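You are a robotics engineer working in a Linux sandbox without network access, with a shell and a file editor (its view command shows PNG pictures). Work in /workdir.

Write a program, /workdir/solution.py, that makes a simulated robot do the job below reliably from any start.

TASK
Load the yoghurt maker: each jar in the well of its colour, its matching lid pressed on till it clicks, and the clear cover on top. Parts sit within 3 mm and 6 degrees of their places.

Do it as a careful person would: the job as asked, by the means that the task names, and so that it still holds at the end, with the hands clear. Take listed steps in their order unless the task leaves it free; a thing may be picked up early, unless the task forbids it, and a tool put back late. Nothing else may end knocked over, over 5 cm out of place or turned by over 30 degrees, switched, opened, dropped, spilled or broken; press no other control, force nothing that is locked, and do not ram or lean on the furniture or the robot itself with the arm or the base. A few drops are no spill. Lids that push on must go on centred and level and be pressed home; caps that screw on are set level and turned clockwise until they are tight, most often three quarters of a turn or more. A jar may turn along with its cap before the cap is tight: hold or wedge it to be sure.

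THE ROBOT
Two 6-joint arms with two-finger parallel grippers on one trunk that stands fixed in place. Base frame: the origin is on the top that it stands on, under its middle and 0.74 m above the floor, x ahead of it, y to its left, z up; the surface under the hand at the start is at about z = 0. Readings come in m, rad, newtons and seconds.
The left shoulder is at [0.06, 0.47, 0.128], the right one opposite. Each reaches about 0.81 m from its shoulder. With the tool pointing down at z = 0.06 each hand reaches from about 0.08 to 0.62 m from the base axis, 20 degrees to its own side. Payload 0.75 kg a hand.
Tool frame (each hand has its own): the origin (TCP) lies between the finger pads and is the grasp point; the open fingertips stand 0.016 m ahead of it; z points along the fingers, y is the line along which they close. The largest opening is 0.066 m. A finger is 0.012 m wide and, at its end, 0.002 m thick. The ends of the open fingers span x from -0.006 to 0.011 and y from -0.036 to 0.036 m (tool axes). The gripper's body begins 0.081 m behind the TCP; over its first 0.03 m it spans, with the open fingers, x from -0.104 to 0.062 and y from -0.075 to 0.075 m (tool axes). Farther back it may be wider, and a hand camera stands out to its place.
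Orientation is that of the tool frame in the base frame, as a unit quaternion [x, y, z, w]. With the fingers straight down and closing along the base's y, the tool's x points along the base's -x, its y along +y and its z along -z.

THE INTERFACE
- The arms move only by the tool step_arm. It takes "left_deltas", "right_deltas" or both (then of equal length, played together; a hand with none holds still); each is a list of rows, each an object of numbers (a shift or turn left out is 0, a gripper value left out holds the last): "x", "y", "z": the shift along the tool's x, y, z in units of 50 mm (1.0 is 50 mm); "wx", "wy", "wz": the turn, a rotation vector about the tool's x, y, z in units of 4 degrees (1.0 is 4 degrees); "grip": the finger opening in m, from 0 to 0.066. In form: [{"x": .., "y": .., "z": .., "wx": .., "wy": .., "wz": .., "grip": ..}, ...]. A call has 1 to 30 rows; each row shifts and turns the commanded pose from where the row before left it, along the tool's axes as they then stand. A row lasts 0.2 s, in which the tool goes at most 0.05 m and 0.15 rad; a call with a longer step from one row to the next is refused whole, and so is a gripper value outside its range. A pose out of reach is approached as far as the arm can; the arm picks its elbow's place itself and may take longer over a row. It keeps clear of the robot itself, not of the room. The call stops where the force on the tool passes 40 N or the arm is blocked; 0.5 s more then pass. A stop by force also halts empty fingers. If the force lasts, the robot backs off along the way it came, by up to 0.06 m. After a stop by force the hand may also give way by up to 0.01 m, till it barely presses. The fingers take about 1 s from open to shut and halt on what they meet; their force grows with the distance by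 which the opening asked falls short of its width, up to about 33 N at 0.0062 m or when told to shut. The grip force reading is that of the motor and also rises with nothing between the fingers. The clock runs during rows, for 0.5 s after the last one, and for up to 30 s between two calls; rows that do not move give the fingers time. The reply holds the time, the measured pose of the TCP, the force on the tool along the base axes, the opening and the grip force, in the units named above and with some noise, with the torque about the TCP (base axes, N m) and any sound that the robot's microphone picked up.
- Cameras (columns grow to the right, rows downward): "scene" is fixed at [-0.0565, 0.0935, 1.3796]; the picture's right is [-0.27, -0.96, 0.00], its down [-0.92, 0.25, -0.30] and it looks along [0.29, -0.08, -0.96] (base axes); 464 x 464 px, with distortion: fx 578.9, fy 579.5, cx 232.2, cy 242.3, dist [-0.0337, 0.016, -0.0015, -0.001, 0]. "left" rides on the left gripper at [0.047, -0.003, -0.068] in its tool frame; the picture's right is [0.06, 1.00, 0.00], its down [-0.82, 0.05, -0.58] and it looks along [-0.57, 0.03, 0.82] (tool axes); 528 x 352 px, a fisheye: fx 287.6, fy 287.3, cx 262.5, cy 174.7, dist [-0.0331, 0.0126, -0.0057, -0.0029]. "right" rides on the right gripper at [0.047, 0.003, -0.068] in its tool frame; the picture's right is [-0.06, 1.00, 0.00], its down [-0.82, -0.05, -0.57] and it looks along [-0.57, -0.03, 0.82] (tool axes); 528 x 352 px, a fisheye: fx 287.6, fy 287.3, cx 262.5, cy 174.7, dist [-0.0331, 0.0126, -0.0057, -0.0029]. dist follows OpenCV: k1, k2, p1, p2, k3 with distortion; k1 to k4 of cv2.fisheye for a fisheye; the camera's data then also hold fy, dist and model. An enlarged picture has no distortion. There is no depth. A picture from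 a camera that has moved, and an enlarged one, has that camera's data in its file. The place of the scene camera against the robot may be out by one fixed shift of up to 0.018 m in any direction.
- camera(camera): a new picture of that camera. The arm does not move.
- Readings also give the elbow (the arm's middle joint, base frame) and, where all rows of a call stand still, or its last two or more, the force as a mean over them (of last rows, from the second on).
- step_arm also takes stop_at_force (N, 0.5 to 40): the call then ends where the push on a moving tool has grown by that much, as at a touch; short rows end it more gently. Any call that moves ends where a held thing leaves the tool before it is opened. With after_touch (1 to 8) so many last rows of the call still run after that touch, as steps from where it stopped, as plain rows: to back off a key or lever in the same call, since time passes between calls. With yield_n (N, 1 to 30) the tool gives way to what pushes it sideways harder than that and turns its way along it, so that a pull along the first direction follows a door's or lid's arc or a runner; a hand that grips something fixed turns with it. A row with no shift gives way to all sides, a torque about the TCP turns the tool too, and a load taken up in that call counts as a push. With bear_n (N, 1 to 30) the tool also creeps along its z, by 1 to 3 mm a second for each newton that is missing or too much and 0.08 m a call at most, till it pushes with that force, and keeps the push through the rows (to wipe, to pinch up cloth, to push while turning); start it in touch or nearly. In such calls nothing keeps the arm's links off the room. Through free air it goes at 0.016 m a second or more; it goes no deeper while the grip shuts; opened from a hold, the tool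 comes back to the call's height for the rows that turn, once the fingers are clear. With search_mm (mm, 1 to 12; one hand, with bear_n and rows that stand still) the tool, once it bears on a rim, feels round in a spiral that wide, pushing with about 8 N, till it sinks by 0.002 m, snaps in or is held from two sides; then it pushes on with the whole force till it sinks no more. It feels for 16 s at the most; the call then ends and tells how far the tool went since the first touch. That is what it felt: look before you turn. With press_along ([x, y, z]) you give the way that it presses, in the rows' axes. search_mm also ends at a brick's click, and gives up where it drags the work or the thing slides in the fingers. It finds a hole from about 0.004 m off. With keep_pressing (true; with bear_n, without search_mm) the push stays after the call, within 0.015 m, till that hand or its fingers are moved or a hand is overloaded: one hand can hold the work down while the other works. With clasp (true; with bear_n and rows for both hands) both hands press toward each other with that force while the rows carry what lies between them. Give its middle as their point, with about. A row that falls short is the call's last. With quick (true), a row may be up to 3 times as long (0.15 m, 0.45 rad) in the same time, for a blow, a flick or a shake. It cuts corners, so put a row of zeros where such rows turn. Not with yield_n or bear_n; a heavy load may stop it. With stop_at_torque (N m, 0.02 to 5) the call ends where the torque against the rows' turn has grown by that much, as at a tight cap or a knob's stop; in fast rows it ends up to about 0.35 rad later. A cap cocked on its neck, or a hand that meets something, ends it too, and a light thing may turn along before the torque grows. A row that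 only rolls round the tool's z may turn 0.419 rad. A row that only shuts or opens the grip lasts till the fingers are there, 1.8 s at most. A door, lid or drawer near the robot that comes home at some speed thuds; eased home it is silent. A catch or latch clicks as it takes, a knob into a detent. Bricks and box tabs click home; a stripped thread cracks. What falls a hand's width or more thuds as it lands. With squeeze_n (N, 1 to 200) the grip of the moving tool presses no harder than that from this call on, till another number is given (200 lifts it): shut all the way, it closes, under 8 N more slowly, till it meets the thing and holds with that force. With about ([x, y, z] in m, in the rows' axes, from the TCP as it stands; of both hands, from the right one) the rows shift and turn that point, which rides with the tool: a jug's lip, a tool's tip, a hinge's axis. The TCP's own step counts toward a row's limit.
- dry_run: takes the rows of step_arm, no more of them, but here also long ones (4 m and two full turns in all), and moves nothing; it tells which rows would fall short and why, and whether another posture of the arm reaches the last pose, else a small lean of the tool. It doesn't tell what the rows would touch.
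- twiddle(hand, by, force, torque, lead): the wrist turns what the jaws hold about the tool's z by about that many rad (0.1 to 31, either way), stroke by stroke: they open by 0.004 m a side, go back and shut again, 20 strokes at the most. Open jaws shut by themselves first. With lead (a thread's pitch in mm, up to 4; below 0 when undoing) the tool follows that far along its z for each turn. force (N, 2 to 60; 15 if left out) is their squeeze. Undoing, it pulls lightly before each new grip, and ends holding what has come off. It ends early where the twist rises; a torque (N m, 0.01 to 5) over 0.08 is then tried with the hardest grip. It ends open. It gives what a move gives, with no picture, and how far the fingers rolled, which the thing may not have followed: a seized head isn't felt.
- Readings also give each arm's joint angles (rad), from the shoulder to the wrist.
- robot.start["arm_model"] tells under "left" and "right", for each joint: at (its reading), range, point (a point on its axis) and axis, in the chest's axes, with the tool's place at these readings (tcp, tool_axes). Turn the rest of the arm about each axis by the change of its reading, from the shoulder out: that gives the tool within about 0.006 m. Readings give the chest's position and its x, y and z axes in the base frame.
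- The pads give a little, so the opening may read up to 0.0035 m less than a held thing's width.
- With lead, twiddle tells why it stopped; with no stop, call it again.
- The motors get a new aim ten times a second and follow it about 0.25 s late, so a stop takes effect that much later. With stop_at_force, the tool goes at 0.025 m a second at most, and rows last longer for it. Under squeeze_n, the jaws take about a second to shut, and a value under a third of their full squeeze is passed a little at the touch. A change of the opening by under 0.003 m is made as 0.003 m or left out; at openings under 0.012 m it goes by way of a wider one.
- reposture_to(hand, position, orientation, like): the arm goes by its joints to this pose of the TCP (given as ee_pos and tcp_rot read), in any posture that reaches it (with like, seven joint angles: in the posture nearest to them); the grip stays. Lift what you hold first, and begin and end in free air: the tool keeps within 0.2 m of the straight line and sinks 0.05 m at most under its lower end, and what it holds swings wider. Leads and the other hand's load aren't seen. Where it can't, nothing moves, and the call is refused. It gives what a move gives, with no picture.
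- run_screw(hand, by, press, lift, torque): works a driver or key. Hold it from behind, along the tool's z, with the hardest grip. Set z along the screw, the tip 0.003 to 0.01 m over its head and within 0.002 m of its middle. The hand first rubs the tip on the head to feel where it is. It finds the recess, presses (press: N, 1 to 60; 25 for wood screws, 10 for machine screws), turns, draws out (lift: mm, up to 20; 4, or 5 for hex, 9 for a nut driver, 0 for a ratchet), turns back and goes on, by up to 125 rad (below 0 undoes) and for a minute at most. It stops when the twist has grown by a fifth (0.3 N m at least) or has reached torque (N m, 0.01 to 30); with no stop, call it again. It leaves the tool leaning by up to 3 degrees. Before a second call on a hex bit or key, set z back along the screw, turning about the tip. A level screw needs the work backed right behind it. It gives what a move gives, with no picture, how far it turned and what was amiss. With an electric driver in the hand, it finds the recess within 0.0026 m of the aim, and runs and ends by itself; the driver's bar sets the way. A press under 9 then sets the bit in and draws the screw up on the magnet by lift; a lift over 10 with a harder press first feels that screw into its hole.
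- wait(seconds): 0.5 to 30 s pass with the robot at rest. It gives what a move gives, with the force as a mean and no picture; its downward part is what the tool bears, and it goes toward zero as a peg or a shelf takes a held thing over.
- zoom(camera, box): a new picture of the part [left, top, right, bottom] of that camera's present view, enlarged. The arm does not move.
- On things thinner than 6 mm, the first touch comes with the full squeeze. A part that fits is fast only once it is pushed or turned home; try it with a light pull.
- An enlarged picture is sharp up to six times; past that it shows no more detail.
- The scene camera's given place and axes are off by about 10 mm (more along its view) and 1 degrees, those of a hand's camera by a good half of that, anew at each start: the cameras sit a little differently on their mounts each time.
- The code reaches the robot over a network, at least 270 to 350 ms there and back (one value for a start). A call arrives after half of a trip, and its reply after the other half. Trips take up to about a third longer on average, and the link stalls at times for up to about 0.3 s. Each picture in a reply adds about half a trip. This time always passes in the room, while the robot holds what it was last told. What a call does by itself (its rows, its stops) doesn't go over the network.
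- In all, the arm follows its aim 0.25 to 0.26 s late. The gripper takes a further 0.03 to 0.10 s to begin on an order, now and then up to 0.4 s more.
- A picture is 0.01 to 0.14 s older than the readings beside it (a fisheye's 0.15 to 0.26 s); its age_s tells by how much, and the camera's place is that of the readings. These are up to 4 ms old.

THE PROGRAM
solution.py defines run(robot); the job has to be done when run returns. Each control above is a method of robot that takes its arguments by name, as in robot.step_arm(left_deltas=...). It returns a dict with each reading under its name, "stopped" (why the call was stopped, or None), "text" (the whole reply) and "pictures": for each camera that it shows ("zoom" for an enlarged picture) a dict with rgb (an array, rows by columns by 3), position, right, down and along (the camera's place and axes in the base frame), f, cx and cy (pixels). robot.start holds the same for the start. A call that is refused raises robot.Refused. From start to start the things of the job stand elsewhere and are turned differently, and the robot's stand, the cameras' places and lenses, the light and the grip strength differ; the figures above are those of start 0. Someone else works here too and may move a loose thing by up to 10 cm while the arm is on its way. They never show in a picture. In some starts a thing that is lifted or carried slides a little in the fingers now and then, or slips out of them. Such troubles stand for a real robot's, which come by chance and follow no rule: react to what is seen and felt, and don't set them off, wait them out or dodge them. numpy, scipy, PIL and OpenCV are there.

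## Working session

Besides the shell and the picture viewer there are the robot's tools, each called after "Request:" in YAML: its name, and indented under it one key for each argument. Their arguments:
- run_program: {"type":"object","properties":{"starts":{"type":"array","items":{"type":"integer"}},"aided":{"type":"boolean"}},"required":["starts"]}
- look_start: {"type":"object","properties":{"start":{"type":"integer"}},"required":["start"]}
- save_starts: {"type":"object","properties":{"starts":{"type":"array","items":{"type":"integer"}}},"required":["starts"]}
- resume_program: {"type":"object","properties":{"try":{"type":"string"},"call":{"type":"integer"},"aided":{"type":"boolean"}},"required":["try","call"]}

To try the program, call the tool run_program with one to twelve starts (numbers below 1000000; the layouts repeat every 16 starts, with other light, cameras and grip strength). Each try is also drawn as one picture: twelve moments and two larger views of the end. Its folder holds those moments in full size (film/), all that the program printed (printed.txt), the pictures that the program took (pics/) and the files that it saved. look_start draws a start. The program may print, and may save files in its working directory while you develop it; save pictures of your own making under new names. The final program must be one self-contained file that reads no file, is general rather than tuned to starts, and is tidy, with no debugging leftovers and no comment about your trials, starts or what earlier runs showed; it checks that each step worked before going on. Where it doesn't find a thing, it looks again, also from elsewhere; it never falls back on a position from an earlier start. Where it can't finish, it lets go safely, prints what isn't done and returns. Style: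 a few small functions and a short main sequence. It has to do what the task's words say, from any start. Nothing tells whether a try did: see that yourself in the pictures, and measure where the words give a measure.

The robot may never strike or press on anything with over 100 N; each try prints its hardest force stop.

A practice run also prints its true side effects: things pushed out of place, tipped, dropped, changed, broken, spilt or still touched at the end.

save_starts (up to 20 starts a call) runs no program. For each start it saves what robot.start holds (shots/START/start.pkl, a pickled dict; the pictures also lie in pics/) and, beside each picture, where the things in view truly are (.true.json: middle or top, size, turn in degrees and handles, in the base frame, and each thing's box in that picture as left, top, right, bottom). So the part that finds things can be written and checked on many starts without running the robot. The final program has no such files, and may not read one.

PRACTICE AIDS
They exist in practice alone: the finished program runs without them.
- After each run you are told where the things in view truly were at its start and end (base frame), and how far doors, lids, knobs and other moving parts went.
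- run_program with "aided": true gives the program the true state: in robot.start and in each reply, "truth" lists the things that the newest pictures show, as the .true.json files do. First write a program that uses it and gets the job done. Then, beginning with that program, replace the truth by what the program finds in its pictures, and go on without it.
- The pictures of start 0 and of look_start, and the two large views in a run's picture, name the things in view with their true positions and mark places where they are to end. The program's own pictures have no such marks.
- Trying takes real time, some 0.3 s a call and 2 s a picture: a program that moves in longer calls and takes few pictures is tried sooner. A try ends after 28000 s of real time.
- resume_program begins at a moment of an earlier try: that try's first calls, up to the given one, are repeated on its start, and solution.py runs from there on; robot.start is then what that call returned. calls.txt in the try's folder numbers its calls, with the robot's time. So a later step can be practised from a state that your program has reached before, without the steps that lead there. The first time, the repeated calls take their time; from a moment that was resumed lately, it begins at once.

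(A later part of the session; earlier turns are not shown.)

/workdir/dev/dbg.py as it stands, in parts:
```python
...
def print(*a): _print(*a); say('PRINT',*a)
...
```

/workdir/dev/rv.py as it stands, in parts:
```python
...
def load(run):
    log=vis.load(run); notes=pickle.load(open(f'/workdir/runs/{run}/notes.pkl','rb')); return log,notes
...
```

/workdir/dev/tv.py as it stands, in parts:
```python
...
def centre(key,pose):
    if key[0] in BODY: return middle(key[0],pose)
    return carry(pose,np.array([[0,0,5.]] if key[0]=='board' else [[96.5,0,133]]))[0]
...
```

View /tmp/v125.png

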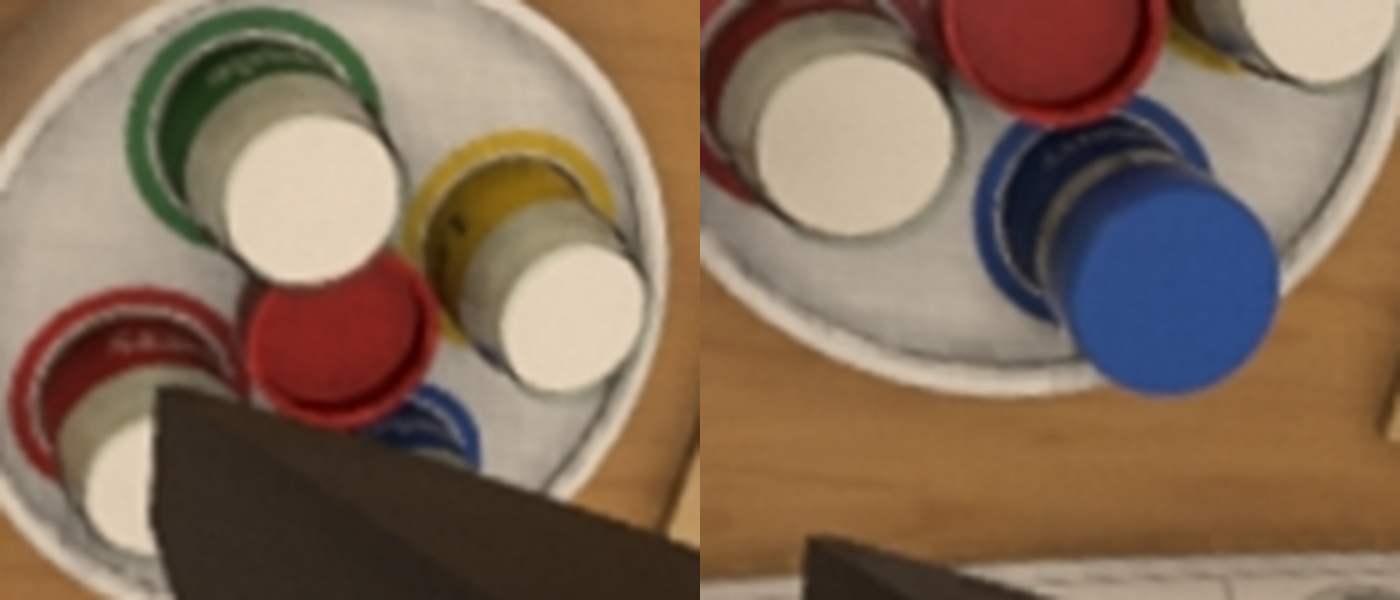

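Request:
run_program:
  starts: [132,133,134,135,136,137,138,139,140,141,142,143]

```text
start 132: the program ran to its end; ended at 681 s after 404 calls; force stops 0; side effects: none; picture: runs/028_start132/film.png
truly, at the start (base frame, m): yoghurt maker middle [0.321, -0.103, 0.025], turned -73.0 degrees; cherry yoghurt jar middle [0.424, 0.098, 0.046], turned -94.0 degrees; blueberry yoghurt jar middle [0.47, 0.293, 0.046], turned 178.0 degrees; lemon yoghurt jar middle [0.384, 0.298, 0.046], turned 6.0 degrees; apple yoghurt jar middle [0.339, 0.194, 0.046], turned -162.0 degrees; clear cover middle [0.301, -0.423, 0.041], turned -164.0 degrees; red jar lid middle [0.214, 0.195, 0.016], turned 35.0 degrees; blue jar lid middle [0.259, 0.109, 0.018], turned 86.0 degrees; yellow jar lid middle [0.302, 0.286, 0.018], turned -77.0 degrees; green jar lid middle [0.457, 0.179, 0.018], turned 139.0 degrees; yoghurt board middle [0.347, 0.186, 0.005], turned -94.0 degrees; yoghurt leaflet middle [0.616, -0.096, 0.133], turned -90.0 degrees; light switch rocker middle [0.735, 0.4, 0.353], turned to -7.0 degrees (shut -7.0, open 7.0)
truly, at the end (base frame, m): yoghurt maker middle [0.321, -0.103, 0.025], turned -73.0 degrees; cherry yoghurt jar middle [0.37, -0.131, 0.05], turned 147.0 degrees; blueberry yoghurt jar middle [0.348, -0.055, 0.05], turned -107.0 degrees; lemon yoghurt jar middle [0.271, -0.076, 0.05], turned -30.0 degrees; apple yoghurt jar middle [0.296, -0.152, 0.05], turned -24.0 degrees; clear cover middle [0.323, -0.101, 0.083], turned -134.0 degrees; red jar lid middle [0.37, -0.131, 0.084], turned -176.0 degrees; blue jar lid middle [0.348, -0.055, 0.084], turned 40.0 degrees; yellow jar lid middle [0.271, -0.076, 0.084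], turned -117.0 degrees; green jar lid middle [0.296, -0.152, 0.084], turned 36.0 degrees; yoghurt board middle [0.347, 0.186, 0.005], turned -94.0 degrees
truly, parts that move: light switch rocker turns from -7 (shut) to 7 (open) degrees: -7 at the start, -7 to -7 on the way, -7 at the end
The yoghurt maker is loaded.

start 133: the program ran to its end; ended at 733 s after 453 calls; force stops 0; side effects: none; picture: runs/028_start133/film.png
truly, at the start (base frame, m): yoghurt maker middle [0.292, -0.085, 0.025], turned -93.0 degrees; cherry yoghurt jar middle [0.503, 0.055, 0.04], turned 71.0 degrees; blueberry yoghurt jar middle [0.433, 0.299, 0.046], turned -144.0 degrees; lemon yoghurt jar middle [0.345, 0.258, 0.046], turned -90.0 degrees; apple yoghurt jar middle [0.443, 0.143, 0.046], turned -96.0 degrees; clear cover middle [0.348, -0.412, 0.041], turned 41.0 degrees; red jar lid middle [0.341, 0.192, 0.018], turned 88.0 degrees; blue jar lid middle [0.243, 0.087, 0.018], turned 31.0 degrees; yellow jar lid middle [0.259, 0.286, 0.018], turned -10.0 degrees; green jar lid middle [0.269, 0.167, 0.018], turned -103.0 degrees; yoghurt board middle [0.345, 0.175, 0.005], turned -90.0 degrees; yoghurt leaflet middle [0.616, -0.085, 0.133], turned -90.0 degrees; light switch rocker middle [0.735, 0.4, 0.353], turned to -7.0 degrees (shut -7.0, open 7.0)
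truly, at the end (base frame, m): yoghurt maker middle [0.292, -0.085, 0.025], turned -93.0 degrees; cherry yoghurt jar middle [0.329, -0.127, 0.05], turned 43.0 degrees; blueberry yoghurt jar middle [0.334, -0.049, 0.05], turned -111.0 degrees; lemon yoghurt jar middle [0.255, -0.044, 0.05], turned -73.0 degrees; apple yoghurt jar middle [0.251, -0.123, 0.05], turned 30.0 degrees; clear cover middle [0.292, -0.085, 0.083], turned 176.0 degrees; red jar lid middle [0.329, -0.127, 0.084], turned 50.0 degrees; blue jar lid middle [0.334, -0.049, 0.084], turned 80.0 degrees; yellow jar lid middle [0.255, -0.044, 0.084], turned -61.0 degrees; green jar lid middle [0.251, -0.123, 0.084], turned 118.0 degrees; yoghurt board middle [0.345, 0.175, 0.005], turned -90.0 degrees
truly, parts that move: light switch rocker turns from -7 (shut) to 7 (open) degrees: -7 at the start, -7 to -7 on the way, -7 at the end
Setback: the red jar left the hand
The yoghurt maker is loaded.

start 134: the program ran to its end; ended at 435 s after 294 calls; force stops 0; side effects: none; picture: runs/028_start134/film.png
truly, at the start (base frame, m): yoghurt maker middle [0.286, 0.021, 0.025], turned -90.0 degrees; cherry yoghurt jar middle [0.468, 0.27, 0.046], turned 130.0 degrees; blueberry yoghurt jar middle [0.411, 0.382, 0.046], turned 87.0 degrees; lemon yoghurt jar middle [0.344, 0.367, 0.046], turned -90.0 degrees; apple yoghurt jar middle [0.369, 0.29, 0.046], turned 75.0 degrees; clear cover middle [0.254, -0.258, 0.041], turned -102.0 degrees; red jar lid middle [0.357, 0.212, 0.018], turned 107.0 degrees; blue jar lid middle [0.247, 0.178, 0.018], turned -101.0 degrees; yellow jar lid middle [0.261, 0.367, 0.018], turned 90.0 degrees; green jar lid middle [0.24, 0.284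, 0.018], turned -46.0 degrees; yoghurt board middle [0.344, 0.284, 0.005], turned -90.0 degrees; light switch rocker middle [0.735, 0.5, 0.353], turned to -7.0 degrees (shut -7.0, open 7.0)
truly, at the end (base frame, m): yoghurt maker middle [0.286, 0.021, 0.025], turned -90.0 degrees; cherry yoghurt jar middle [0.325, -0.02, 0.05], turned 159.0 degrees; blueberry yoghurt jar middle [0.326, 0.059, 0.05], turned -79.0 degrees; lemon yoghurt jar middle [0.246, 0.061, 0.05], turned -141.0 degrees; apple yoghurt jar middle [0.247, -0.019, 0.05], turned 148.0 degrees; clear cover middle [0.287, 0.021, 0.083], turned -30.0 degrees; red jar lid middle [0.325, -0.02, 0.084], turned 17.0 degrees; blue jar lid middle [0.326, 0.059, 0.084], turned -144.0 degrees; yellow jar lid middle [0.246, 0.061, 0.084], turned -20.0 degrees; green jar lid middle [0.247, -0.019, 0.084], turned -15.0 degrees; yoghurt board middle [0.344, 0.284, 0.005], turned -90.0 degrees
truly, parts that move: light switch rocker turns from -7 (shut) to 7 (open) degrees: -7 at the start, -7 to -7 on the way, -7 at the end
The yoghurt maker is loaded.

start 135: the program ran to its end; ended at 524 s after 358 calls; force stops 0; side effects: none; picture: runs/028_start135/film.png
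truly, at the start (base frame, m): yoghurt maker middle [0.315, 0.016, 0.025], turned -93.0 degrees; cherry yoghurt jar middle [0.444, 0.172, 0.046], turned 155.0 degrees; blueberry yoghurt jar middle [0.42, 0.458, 0.025], turned -175.0 degrees; lemon yoghurt jar middle [0.35, 0.337, 0.046], turned 11.0 degrees; apple yoghurt jar middle [0.458, 0.274, 0.046], turned -5.0 degrees; clear cover middle [0.239, -0.255, 0.041], turned 19.0 degrees; red jar lid middle [0.345, 0.192, 0.018], turned 90.0 degrees; blue jar lid middle [0.26, 0.212, 0.018], turned 153.0 degrees; yellow jar lid middle [0.253, 0.412, 0.015], turned 29.0 degrees; green jar lid middle [0.221, 0.317, 0.018], turned -54.0 degrees; yoghurt board middle [0.345, 0.275, 0.005], turned -90.0 degrees; light switch rocker middle [0.735, 0.5, 0.353], turned to -7.0 degrees (shut -7.0, open 7.0)
truly, at the end (base frame, m): yoghurt maker middle [0.315, 0.015, 0.025], turned -93.0 degrees; cherry yoghurt jar middle [0.353, -0.026, 0.05], turned 32.0 degrees; blueberry yoghurt jar middle [0.357, 0.053, 0.05], turned 179.0 degrees; lemon yoghurt jar middle [0.278, 0.055, 0.05], turned -41.0 degrees; apple yoghurt jar middle [0.274, -0.021, 0.05], turned -24.0 degrees; clear cover middle [0.316, 0.017, 0.083], turned 77.0 degrees; red jar lid middle [0.353, -0.026, 0.084], turned 53.0 degrees; blue jar lid middle [0.357, 0.053, 0.084], turned 56.0 degrees; yellow jar lid middle [0.278, 0.055, 0.084], turned -137.0 degrees; green jar lid middle [0.274, -0.021, 0.084], turned 35.0 degrees; yoghurt board middle [0.345, 0.275, 0.005], turned -90.0 degrees
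truly, parts that move: light switch rocker turns from -7 (shut) to 7 (open) degrees: -7 at the start, -7 to -7 on the way, -7 at the end
The yoghurt maker is loaded.

start 136: the program ran to its end; ended at 868 s after 535 calls; force stops 0; side effects: none; picture: runs/028_start136/film.png
truly, at the start (base frame, m): yoghurt maker middle [0.333, -0.112, 0.025], turned -70.0 degrees; cherry yoghurt jar middle [0.437, 0.135, 0.046], turned 170.0 degrees; blueberry yoghurt jar middle [0.526, 0.291, 0.025], turned -94.0 degrees; lemon yoghurt jar middle [0.313, 0.31, 0.046], turned 65.0 degrees; apple yoghurt jar middle [0.336, 0.2, 0.046], turned -139.0 degrees; clear cover middle [0.294, -0.361, 0.041], turned -92.0 degrees; red jar lid middle [0.346, 0.098, 0.018], turned 79.0 degrees; blue jar lid middle [0.261, 0.107, 0.018], turned 90.0 degrees; yellow jar lid middle [0.209, 0.305, 0.014], turned -93.0 degrees; green jar lid middle [0.241, 0.182, 0.018], turned -162.0 degrees; yoghurt board middle [0.344, 0.191, 0.005], turned -90.0 degrees; yoghurt leaflet middle [0.606, -0.003, 0.133], turned -89.0 degrees; light switch rocker middle [0.735, 0.4, 0.353], turned to -7.0 degrees (shut -7.0, open 7.0)
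truly, at the end (base frame, m): yoghurt maker middle [0.333, -0.112, 0.025], turned -70.0 degrees; cherry yoghurt jar middle [0.383, -0.137, 0.05], turned 122.0 degrees; blueberry yoghurt jar middle [0.357, -0.062, 0.05], turned -107.0 degrees; lemon yoghurt jar middle [0.282, -0.09, 0.05], turned 37.0 degrees; apple yoghurt jar middle [0.311, -0.163, 0.05], turned 131.0 degrees; clear cover middle [0.334, -0.111, 0.083], turned -50.0 degrees; red jar lid middle [0.383, -0.137, 0.084], turned 68.0 degrees; blue jar lid middle [0.357, -0.062, 0.084], turned 63.0 degrees; yellow jar lid middle [0.283, -0.09, 0.085], turned 42.0 degrees; green jar lid middle [0.311, -0.163, 0.084], turned 94.0 degrees; yoghurt board middle [0.344, 0.191, 0.005], turned -90.0 degrees
truly, parts that move: light switch rocker turns from -7 (shut) to 7 (open) degrees: -7 at the start, -7 to -7 on the way, -7 at the end
Setback: the blue jar is not where it was
The yoghurt maker is loaded.

start 137: the program ran to its end; ended at 652 s after 396 calls; force stops 0; side effects: none; picture: runs/028_start137/film.png
truly, at the start (base frame, m): yoghurt maker middle [0.256, -0.078, 0.025], turned 1.0 degrees; cherry yoghurt jar middle [0.465, 0.102, 0.046], turned 130.0 degrees; blueberry yoghurt jar middle [0.415, 0.356, 0.025], turned -4.0 degrees; lemon yoghurt jar middle [0.324, 0.293, 0.046], turned 3.0 degrees; apple yoghurt jar middle [0.428, 0.175, 0.046], turned -90.0 degrees; clear cover middle [0.276, -0.371, 0.041], turned 43.0 degrees; red jar lid middle [0.441, 0.021, 0.008], turned -77.0 degrees; blue jar lid middle [0.262, 0.092, 0.018], turned 90.0 degrees; yellow jar lid middle [0.232, 0.263, 0.018], turned -9.0 degrees; green jar lid middle [0.332, 0.166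, 0.018], turned -16.0 degrees; yoghurt board middle [0.345, 0.175, 0.005], turned -90.0 degrees; yoghurt leaflet middle [0.615, -0.085, 0.133], turned -90.0 degrees; light switch rocker middle [0.735, 0.4, 0.353], turned to -7.0 degrees (shut -7.0, open 7.0)
truly, at the end (base frame, m): yoghurt maker middle [0.257, -0.078, 0.025], turned 1.0 degrees; cherry yoghurt jar middle [0.294, -0.037, 0.05], turned 151.0 degrees; blueberry yoghurt jar middle [0.216, -0.038, 0.05], turned 134.0 degrees; lemon yoghurt jar middle [0.218, -0.117, 0.05], turned -133.0 degrees; apple yoghurt jar middle [0.297, -0.116, 0.05], turned 125.0 degrees; clear cover middle [0.257, -0.078, 0.083], turned 68.0 degrees; red jar lid middle [0.294, -0.037, 0.084], turned -58.0 degrees; blue jar lid middle [0.216, -0.038, 0.084], turned 138.0 degrees; yellow jar lid middle [0.218, -0.117, 0.084], turned -143.0 degrees; green jar lid middle [0.297, -0.116, 0.084], turned -59.0 degrees; yoghurt board middle [0.345, 0.175, 0.005], turned -90.0 degrees
truly, parts that move: light switch rocker turns from -7 (shut) to 7 (open) degrees: -7 at the start, -7 to -7 on the way, -7 at the end
The yoghurt maker is loaded.

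start 138: the program ran to its end; ended at 789 s after 478 calls; force stops 0; side effects: none; picture: runs/028_start138/film.png
truly, at the start (base frame, m): yoghurt maker middle [0.293, -0.133, 0.025], turned -87.0 degrees; cherry yoghurt jar middle [0.349, 0.183, 0.046], turned 158.0 degrees; blueberry yoghurt jar middle [0.46, 0.291, 0.046], turned -162.0 degrees; lemon yoghurt jar middle [0.378, 0.293, 0.046], turned -142.0 degrees; apple yoghurt jar middle [0.429, 0.188, 0.046], turned -130.0 degrees; clear cover middle [0.314, -0.388, 0.041], turned -169.0 degrees; red jar lid middle [0.465, 0.083, 0.018], turned 56.0 degrees; blue jar lid middle [0.336, 0.075, 0.018], turned -10.0 degrees; yellow jar lid middle [0.208, 0.262, 0.015], turned 9.0 degrees; green jar lid middle [0.262, 0.175, 0.018], turned 90.0 degrees; yoghurt board middle [0.345, 0.175, 0.005], turned -90.0 degrees; yoghurt leaflet middle [0.617, -0.082, 0.133], turned -91.0 degrees; light switch rocker middle [0.735, 0.4, 0.353], turned to -7.0 degrees (shut -7.0, open 7.0)
truly, at the end (base frame, m): yoghurt maker middle [0.293, -0.133, 0.025], turned -87.0 degrees; cherry yoghurt jar middle [0.334, -0.17, 0.05], turned 96.0 degrees; blueberry yoghurt jar middle [0.33, -0.092, 0.05], turned -178.0 degrees; lemon yoghurt jar middle [0.251, -0.097, 0.05], turned 173.0 degrees; apple yoghurt jar middle [0.256, -0.173, 0.05], turned 133.0 degrees; clear cover middle [0.293, -0.133, 0.083], turned -144.0 degrees; red jar lid middle [0.334, -0.17, 0.084], turned 25.0 degrees; blue jar lid middle [0.33, -0.092, 0.084], turned 164.0 degrees; yellow jar lid middle [0.251, -0.097, 0.084], turned 125.0 degrees; green jar lid middle [0.256, -0.173, 0.084], turned -26.0 degrees; yoghurt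 board middle [0.345, 0.175, 0.005], turned -90.0 degrees
truly, parts that move: light switch rocker turns from -7 (shut) to 7 (open) degrees: -7 at the start, -7 to -7 on the way, -7 at the end
The yoghurt maker is loaded.

start 139: the program ran to its end; ended at 784 s after 456 calls; force stops 0; side effects: none; picture: runs/028_start139/film.png
truly, at the start (base frame, m): yoghurt maker middle [0.312, -0.101, 0.025], turned -83.0 degrees; cherry yoghurt jar middle [0.439, 0.064, 0.046], turned -153.0 degrees; blueberry yoghurt jar middle [0.536, 0.234, 0.025], turned -102.0 degrees; lemon yoghurt jar middle [0.351, 0.295, 0.046], turned 159.0 degrees; apple yoghurt jar middle [0.416, 0.174, 0.046], turned -97.0 degrees; clear cover middle [0.258, -0.374, 0.041], turned -65.0 degrees; red jar lid middle [0.348, 0.097, 0.018], turned -109.0 degrees; blue jar lid middle [0.241, 0.113, 0.018], turned 83.0 degrees; yellow jar lid middle [0.213, 0.279, 0.016], turned 105.0 degrees; green jar lid middle [0.34, 0.215, 0.018], turned 134.0 degrees; yoghurt leaflet middle [0.603, -0.127, 0.133], turned -95.0 degrees; yoghurt board middle [0.334, 0.185, 0.005], turned -97.0 degrees; light switch rocker middle [0.735, 0.4, 0.353], turned to -7.0 degrees (shut -7.0, open 7.0)
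truly, at the end (base frame, m): yoghurt maker middle [0.312, -0.101, 0.025], turned -83.0 degrees; cherry yoghurt jar middle [0.356, -0.136, 0.05], turned 115.0 degrees; blueberry yoghurt jar middle [0.347, -0.056, 0.05], turned 108.0 degrees; lemon yoghurt jar middle [0.268, -0.068, 0.05], turned 103.0 degrees; apple yoghurt jar middle [0.277, -0.146, 0.05], turned 15.0 degrees; clear cover middle [0.313, -0.099, 0.083], turned 10.0 degrees; red jar lid middle [0.356, -0.136, 0.084], turned 159.0 degrees; blue jar lid middle [0.347, -0.056, 0.084], turned 148.0 degrees; yellow jar lid middle [0.268, -0.068, 0.084], turned -142.0 degrees; green jar lid middle [0.277, -0.146, 0.084], turned -94.0 degrees; yoghurt board middle [0.334, 0.185, 0.005], turned -97.0 degrees; yoghurt leaflet middle [0.603, -0.127, 0.133], turned -95.0 degrees
truly, parts that move: light switch rocker turns from -7 (shut) to 7 (open) degrees: -7 at the start, -7 to -7 on the way, -7 at the end
The yoghurt maker is loaded.

start 140: the program ran to its end; ended at 840 s after 514 calls; force stops 0; side effects: none; picture: runs/028_start140/film.png
truly, at the start (base frame, m): yoghurt maker middle [0.285, -0.122, 0.025], turned -107.0 degrees; cherry yoghurt jar middle [0.404, 0.095, 0.046], turned -104.0 degrees; blueberry yoghurt jar middle [0.469, 0.302, 0.046], turned 19.0 degrees; lemon yoghurt jar middle [0.347, 0.372, 0.025], turned 8.0 degrees; apple yoghurt jar middle [0.436, 0.181, 0.046], turned -87.0 degrees; clear cover middle [0.27, -0.392, 0.041], turned 53.0 degrees; red jar lid middle [0.224, 0.087, 0.016], turned 87.0 degrees; blue jar lid middle [0.363, 0.167, 0.018], turned 12.0 degrees; yellow jar lid middle [0.263, 0.313, 0.014], turned 174.0 degrees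; green jar lid middle [0.254, 0.204, 0.018], turned 26.0 degrees; yoghurt board middle [0.353, 0.178, 0.005], turned -87.0 degrees; yoghurt leaflet middle [0.6, -0.042, 0.133], turned -90.0 degrees; light switch rocker middle [0.735, 0.4, 0.353], turned to -7.0 degrees (shut -7.0, open 7.0)
truly, at the end (base frame, m): yoghurt maker middle [0.285, -0.122, 0.025], turned -107.0 degrees; cherry yoghurt jar middle [0.311, -0.172, 0.05], turned 58.0 degrees; blueberry yoghurt jar middle [0.335, -0.095, 0.05], turned -156.0 degrees; lemon yoghurt jar middle [0.26, -0.074, 0.05], turned -4.0 degrees; apple yoghurt jar middle [0.237, -0.148, 0.05], turned 26.0 degrees; clear cover middle [0.286, -0.121, 0.083], turned 171.0 degrees; red jar lid middle [0.311, -0.172, 0.084], turned 86.0 degrees; blue jar lid middle [0.335, -0.095, 0.084], turned -150.0 degrees; yellow jar lid middle [0.26, -0.074, 0.084], turned 44.0 degrees; green jar lid middle [0.237, -0.148, 0.084], turned -115.0 degrees; yoghurt board middle [0.353, 0.178, 0.005], turned -87.0 degrees
truly, parts that move: light switch rocker turns from -7 (shut) to 7 (open) degrees: -7 at the start, -7 to -7 on the way, -7 at the end
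The yoghurt maker is loaded.

start 141: the program ran to its end; ended at 728 s after 459 calls; force stops 0; side effects: none; picture: runs/028_start141/film.png
truly, at the start (base frame, m): yoghurt maker middle [0.333, -0.108, 0.025], turned -112.0 degrees; cherry yoghurt jar middle [0.43, 0.089, 0.046], turned -97.0 degrees; blueberry yoghurt jar middle [0.506, 0.35, 0.025], turned 170.0 degrees; lemon yoghurt jar middle [0.367, 0.264, 0.046], turned -97.0 degrees; apple yoghurt jar middle [0.44, 0.172, 0.046], turned -97.0 degrees; clear cover middle [0.331, -0.382, 0.041], turned 27.0 degrees; red jar lid middle [0.348, 0.099, 0.018], turned 83.0 degrees; blue jar lid middle [0.351, 0.175, 0.018], turned -87.0 degrees; yellow jar lid middle [0.257, 0.296, 0.018], turned 49.0 degrees; green jar lid middle [0.245, 0.121, 0.018], turned -103.0 degrees; yoghurt leaflet middle [0.616, -0.103, 0.133], turned -88.0 degrees; yoghurt board middle [0.357, 0.181, 0.005], turned -97.0 degrees; light switch rocker middle [0.735, 0.4, 0.353], turned to -7.0 degrees (shut -7.0, open 7.0)
truly, at the end (base frame, m): yoghurt maker middle [0.333, -0.108, 0.025], turned -112.0 degrees; cherry yoghurt jar middle [0.354, -0.161, 0.05], turned 79.0 degrees; blueberry yoghurt jar middle [0.384, -0.087, 0.05], turned 95.0 degrees; lemon yoghurt jar middle [0.312, -0.056, 0.05], turned -163.0 degrees; apple yoghurt jar middle [0.281, -0.13, 0.05], turned -86.0 degrees; clear cover middle [0.333, -0.107, 0.083], turned 85.0 degrees; red jar lid middle [0.354, -0.161, 0.084], turned -146.0 degrees; blue jar lid middle [0.384, -0.087, 0.084], turned 97.0 degrees; yellow jar lid middle [0.312, -0.056, 0.084], turned -12.0 degrees; green jar lid middle [0.281, -0.13, 0.084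], turned 117.0 degrees; yoghurt board middle [0.357, 0.182, 0.005], turned -97.0 degrees
truly, parts that move: light switch rocker turns from -7 (shut) to 7 (open) degrees: -7 at the start, -7 to -7 on the way, -7 at the end
The yoghurt maker is loaded.

start 142: the program ran to its end; ended at 490 s after 324 calls; force stops 0; side effects: none; picture: runs/028_start142/film.png
truly, at the start (base frame, m): yoghurt maker middle [0.217, -0.065, 0.025], turned -91.0 degrees; cherry yoghurt jar middle [0.261, 0.232, 0.046], turned -163.0 degrees; blueberry yoghurt jar middle [0.437, 0.31, 0.025], turned -87.0 degrees; lemon yoghurt jar middle [0.304, 0.333, 0.046], turned 98.0 degrees; apple yoghurt jar middle [0.353, 0.223, 0.046], turned 57.0 degrees; clear cover middle [0.233, -0.315, 0.041], turned 175.0 degrees; red jar lid middle [0.272, 0.119, 0.018], turned 26.0 degrees; blue jar lid middle [0.115, 0.115, 0.015], turned 165.0 degrees; yellow jar lid middle [0.217, 0.355, 0.017], turned -124.0 degrees; green jar lid middle [0.182, 0.2, 0.018], turned 109.0 degrees; yoghurt board middle [0.245, 0.225, 0.005], turned -90.0 degrees; light switch rocker middle [0.635, 0.45, 0.353], turned to -7.0 degrees (shut -7.0, open 7.0); yoghurt leaflet middle [0.499, -0.056, 0.133], turned -87.0 degrees
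truly, at the end (base frame, m): yoghurt maker middle [0.217, -0.066, 0.025], turned -91.0 degrees; cherry yoghurt jar middle [0.256, -0.107, 0.05], turned 107.0 degrees; blueberry yoghurt jar middle [0.257, -0.028, 0.05], turned 49.0 degrees; lemon yoghurt jar middle [0.179, -0.027, 0.05], turned 81.0 degrees; apple yoghurt jar middle [0.177, -0.104, 0.05], turned -11.0 degrees; clear cover middle [0.218, -0.066, 0.083], turned -142.0 degrees; red jar lid middle [0.256, -0.107, 0.084], turned -16.0 degrees; blue jar lid middle [0.257, -0.028, 0.084], turned 79.0 degrees; yellow jar lid middle [0.179, -0.027, 0.084], turned 110.0 degrees; green jar lid middle [0.177, -0.104, 0.084], turned 58.0 degrees; yoghurt board middle [0.245, 0.225, 0.005], turned -90.0 degrees; light switch rocker middle [0.635, 0.45, 0.353], turned to -7.0 degrees (shut -7.0, open 7.0); yoghurt leaflet middle [0.499, -0.056, 0.133], turned -87.0 degrees
truly, parts that move: light switch rocker turns from -7 (shut) to 7 (open) degrees: -7 at the start, -7 to -7 on the way, -7 at the end
The yoghurt maker is loaded.

start 143: the program ran to its end; ended at 479 s after 327 calls; force stops 0; side effects: none; picture: runs/028_start143/film.png
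truly, at the start (base frame, m): yoghurt maker middle [0.325, 0.015, 0.025], turned -90.0 degrees; cherry yoghurt jar middle [0.442, 0.198, 0.046], turned -88.0 degrees; blueberry yoghurt jar middle [0.421, 0.403, 0.046], turned -34.0 degrees; lemon yoghurt jar middle [0.346, 0.381, 0.046], turned -169.0 degrees; apple yoghurt jar middle [0.456, 0.311, 0.046], turned -79.0 degrees; clear cover middle [0.247, -0.26, 0.041], turned 42.0 degrees; red jar lid middle [0.366, 0.177, 0.018], turned 37.0 degrees; blue jar lid middle [0.245, 0.16, 0.016], turned -12.0 degrees; yellow jar lid middle [0.221, 0.357, 0.016], turned -68.0 degrees; green jar lid middle [0.308, 0.274, 0.018], turned 111.0 degrees; yoghurt board middle [0.356, 0.279, 0.005], turned -88.0 degrees; yoghurt leaflet middle [0.598, -0.095, 0.133], turned -95.0 degrees; light switch rocker middle [0.735, 0.5, 0.353], turned to -7.0 degrees (shut -7.0, open 7.0)
truly, at the end (base frame, m): yoghurt maker middle [0.325, 0.015, 0.025], turned -90.0 degrees; cherry yoghurt jar middle [0.365, -0.026, 0.05], turned 155.0 degrees; blueberry yoghurt jar middle [0.365, 0.055, 0.05], turned -155.0 degrees; lemon yoghurt jar middle [0.286, 0.054, 0.05], turned 145.0 degrees; apple yoghurt jar middle [0.287, -0.026, 0.05], turned -98.0 degrees; clear cover middle [0.325, 0.014, 0.083], turned 105.0 degrees; red jar lid middle [0.365, -0.026, 0.084], turned 25.0 degrees; blue jar lid middle [0.365, 0.055, 0.084], turned -43.0 degrees; yellow jar lid middle [0.286, 0.054, 0.084], turned 92.0 degrees; green jar lid middle [0.287, -0.026, 0.084], turned 65.0 degrees; yoghurt board middle [0.356, 0.279, 0.005], turned -88.0 degrees
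truly, parts that move: light switch rocker turns from -7 (shut) to 7 (open) degrees: -7 at the start, -7 to -7 on the way, -7 at the end
The yoghurt maker is loaded.
```

View /workdir/runs/028_start136/film.png

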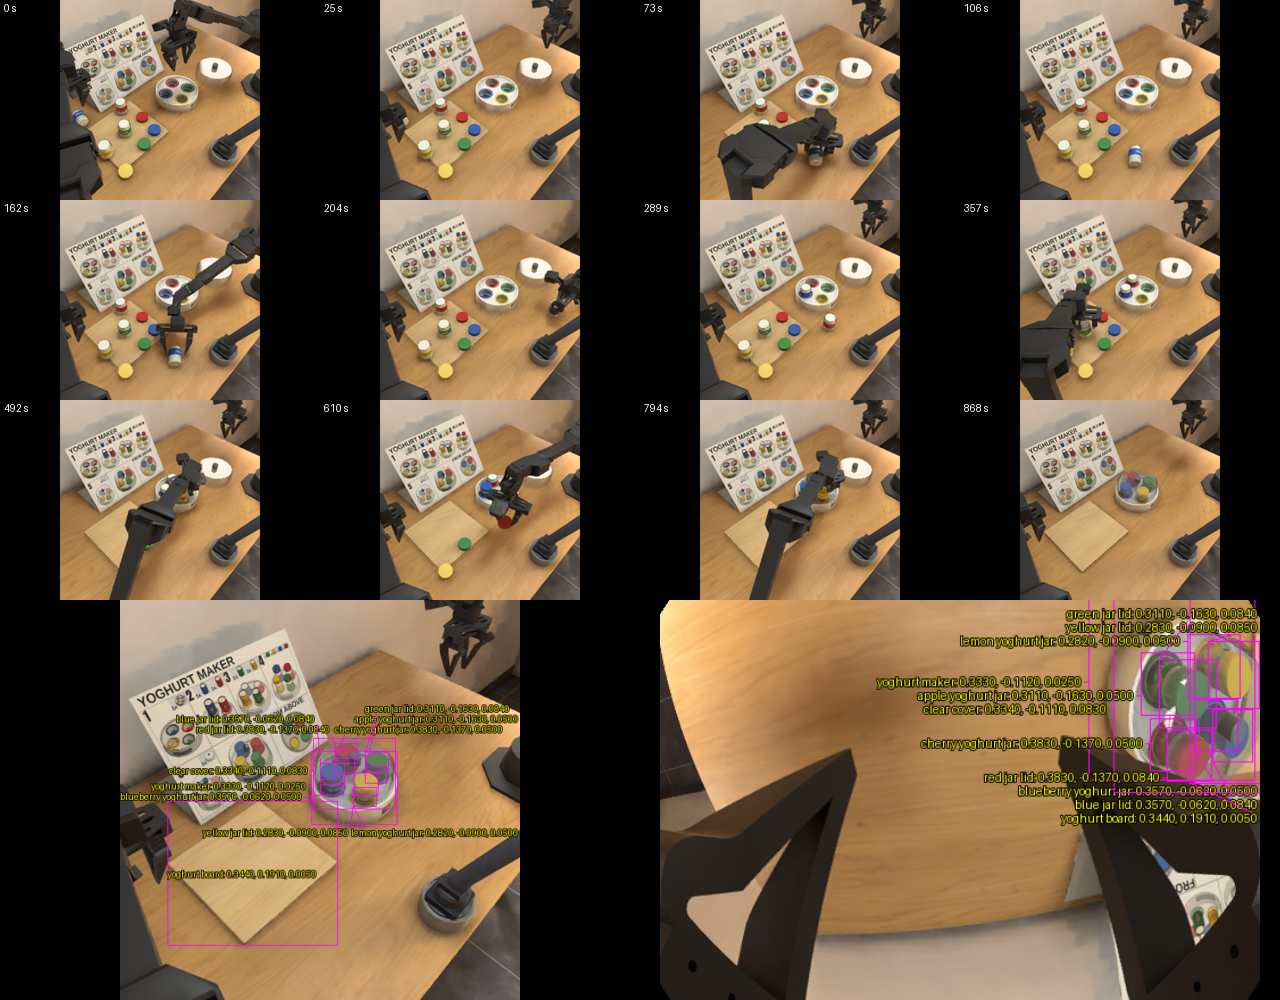

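```bash
cd /workdir
python3 - <<'E'
import pickle,glob,numpy as np
zs=[];pre=[]
for d in sorted(glob.glob('runs/025_*')+glob.glob('runs/019_*')):
    try: log=pickle.load(open(d+'/log.pkl','rb'))
    except Exception as e: print(d,e); continue
    T={}
    for n,k,r in log:
        if 'snap' in str(r.get('heard')):
            pre+=[(round(t['centre'][2]*1000,1)) for nm,t in T.items() if 'lid' in nm and 0.0852<t['centre'][2]<0.1]
        for t in r.get('truth',[]): T[t['name']]=t
    zs+=[(round(t['centre'][2]*1000,1),t.get('tilt')) for nm,t in T.items() if 'lid' in nm]
from collections import Counter
print(sorted(Counter(zs).items())); print(sorted(Counter(pre).items()))
E
tail -75 runs/028_start136/calls.txt | awk '{printf "%s:%s:%s  ", $1,$2,substr($4,1,4)} END{print ""}'
```

```text
[((84.0, 0), 87), ((85.0, 0), 1)]
[(86.0, 27), (87.0, 11), (88.0, 6), (89.0, 2), (92.0, 8), (93.0, 1)]
461:760.0:step  462:761.3:step  463:761.7:came  464:762.3:dry_  465:764.3:step  466:764.7:came  467:766.6:step  468:766.9:came  469:768.6:step  470:768.9:came  471:770.9:step  472:771.2:came  473:773.7:step  474:779.9:step  475:780.3:came  476:782.2:step  477:782.5:came  478:784.5:step  479:784.8:came  480:786.6:step  481:786.9:came  482:789.5:step  483:789.8:came  484:793.3:step  485:794.5:step  486:796.5:step  487:797.6:step  488:797.9:came  489:800.3:step  490:801.6:step  491:803.2:step  492:806.6:step  493:807.8:step  494:809.9:step  495:811.6:step  496:815.8:step  497:817.4:step  498:817.7:came  499:818.4:dry_  500:820.5:step  501:820.8:came  502:822.3:step  503:822.7:came  504:824.6:step  505:825.0:came  506:826.7:step  507:827.1:came  508:828.6:step  509:828.9:came  510:830.9:step  511:831.2:came  512:833.7:step  513:836.4:step  514:836.7:came  515:838.7:step  516:839.1:came  517:841.8:step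  518:842.2:came  519:844.2:step  520:844.6:came  521:846.4:step  522:846.8:came  523:849.5:step  524:849.9:came  525:851.8:step  526:854.0:step  527:854.3:came  528:856.1:step  529:858.2:step  530:859.7:step  531:860.0:came  532:861.7:step  533:863.7:step  534:864.8:step  535:867.6:step  
```

```bash
cd /workdir; python3 - <<'E'
import pickle,glob,numpy as np
for d in sorted(glob.glob('runs/025_*')+glob.glob('runs/019_*')+glob.glob('runs/016_*')):
    log=pickle.load(open(d+'/log.pkl','rb'))
    T={}
    for n,k,r in log:
        for t in r.get('truth',[]): T[t['name']]=t
    for nm,t in T.items():
        if 'lid' in nm and t['centre'][2]>0.0845:
            print(d,nm,t)
            last=None
            for i,(n,k,r) in enumerate(log):
                if r.get('heard'): print('   ',i,'heard',r['heard'],{a:b for a,b in k.items() if 'deltas' not in a})
                for u in r.get('truth',[]):
                    if u['name']==nm and u['centre'][2]>0.08 and u['centre'][2]<0.1 and u['centre']!=last: print('   ',i,u['centre'],u['tilt']); last=u['centre']
E
```

```text
runs/019_start80 yellow jar lid {'name': 'yellow jar lid', 'centre': [0.254, -0.089, 0.085], 'size': [0.052, 0.052, 0.016], 'yaw': 34.0, 'tilt': 0, 'foot_top_z': [0.077, 0.093]}
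    243 heard snap {'stop_at_force': 20}
    267 heard snap {'stop_at_force': 20}
    321 heard snap {'stop_at_force': 20}
    343 [0.254, -0.087, 0.095] 1
    345 [0.253, -0.088, 0.086] 1
    347 [0.253, -0.088, 0.087] 2
    348 [0.253, -0.088, 0.085] 0
    354 heard snap {}
    355 [0.253, -0.089, 0.085] 0
    357 [0.254, -0.089, 0.085] 0
```

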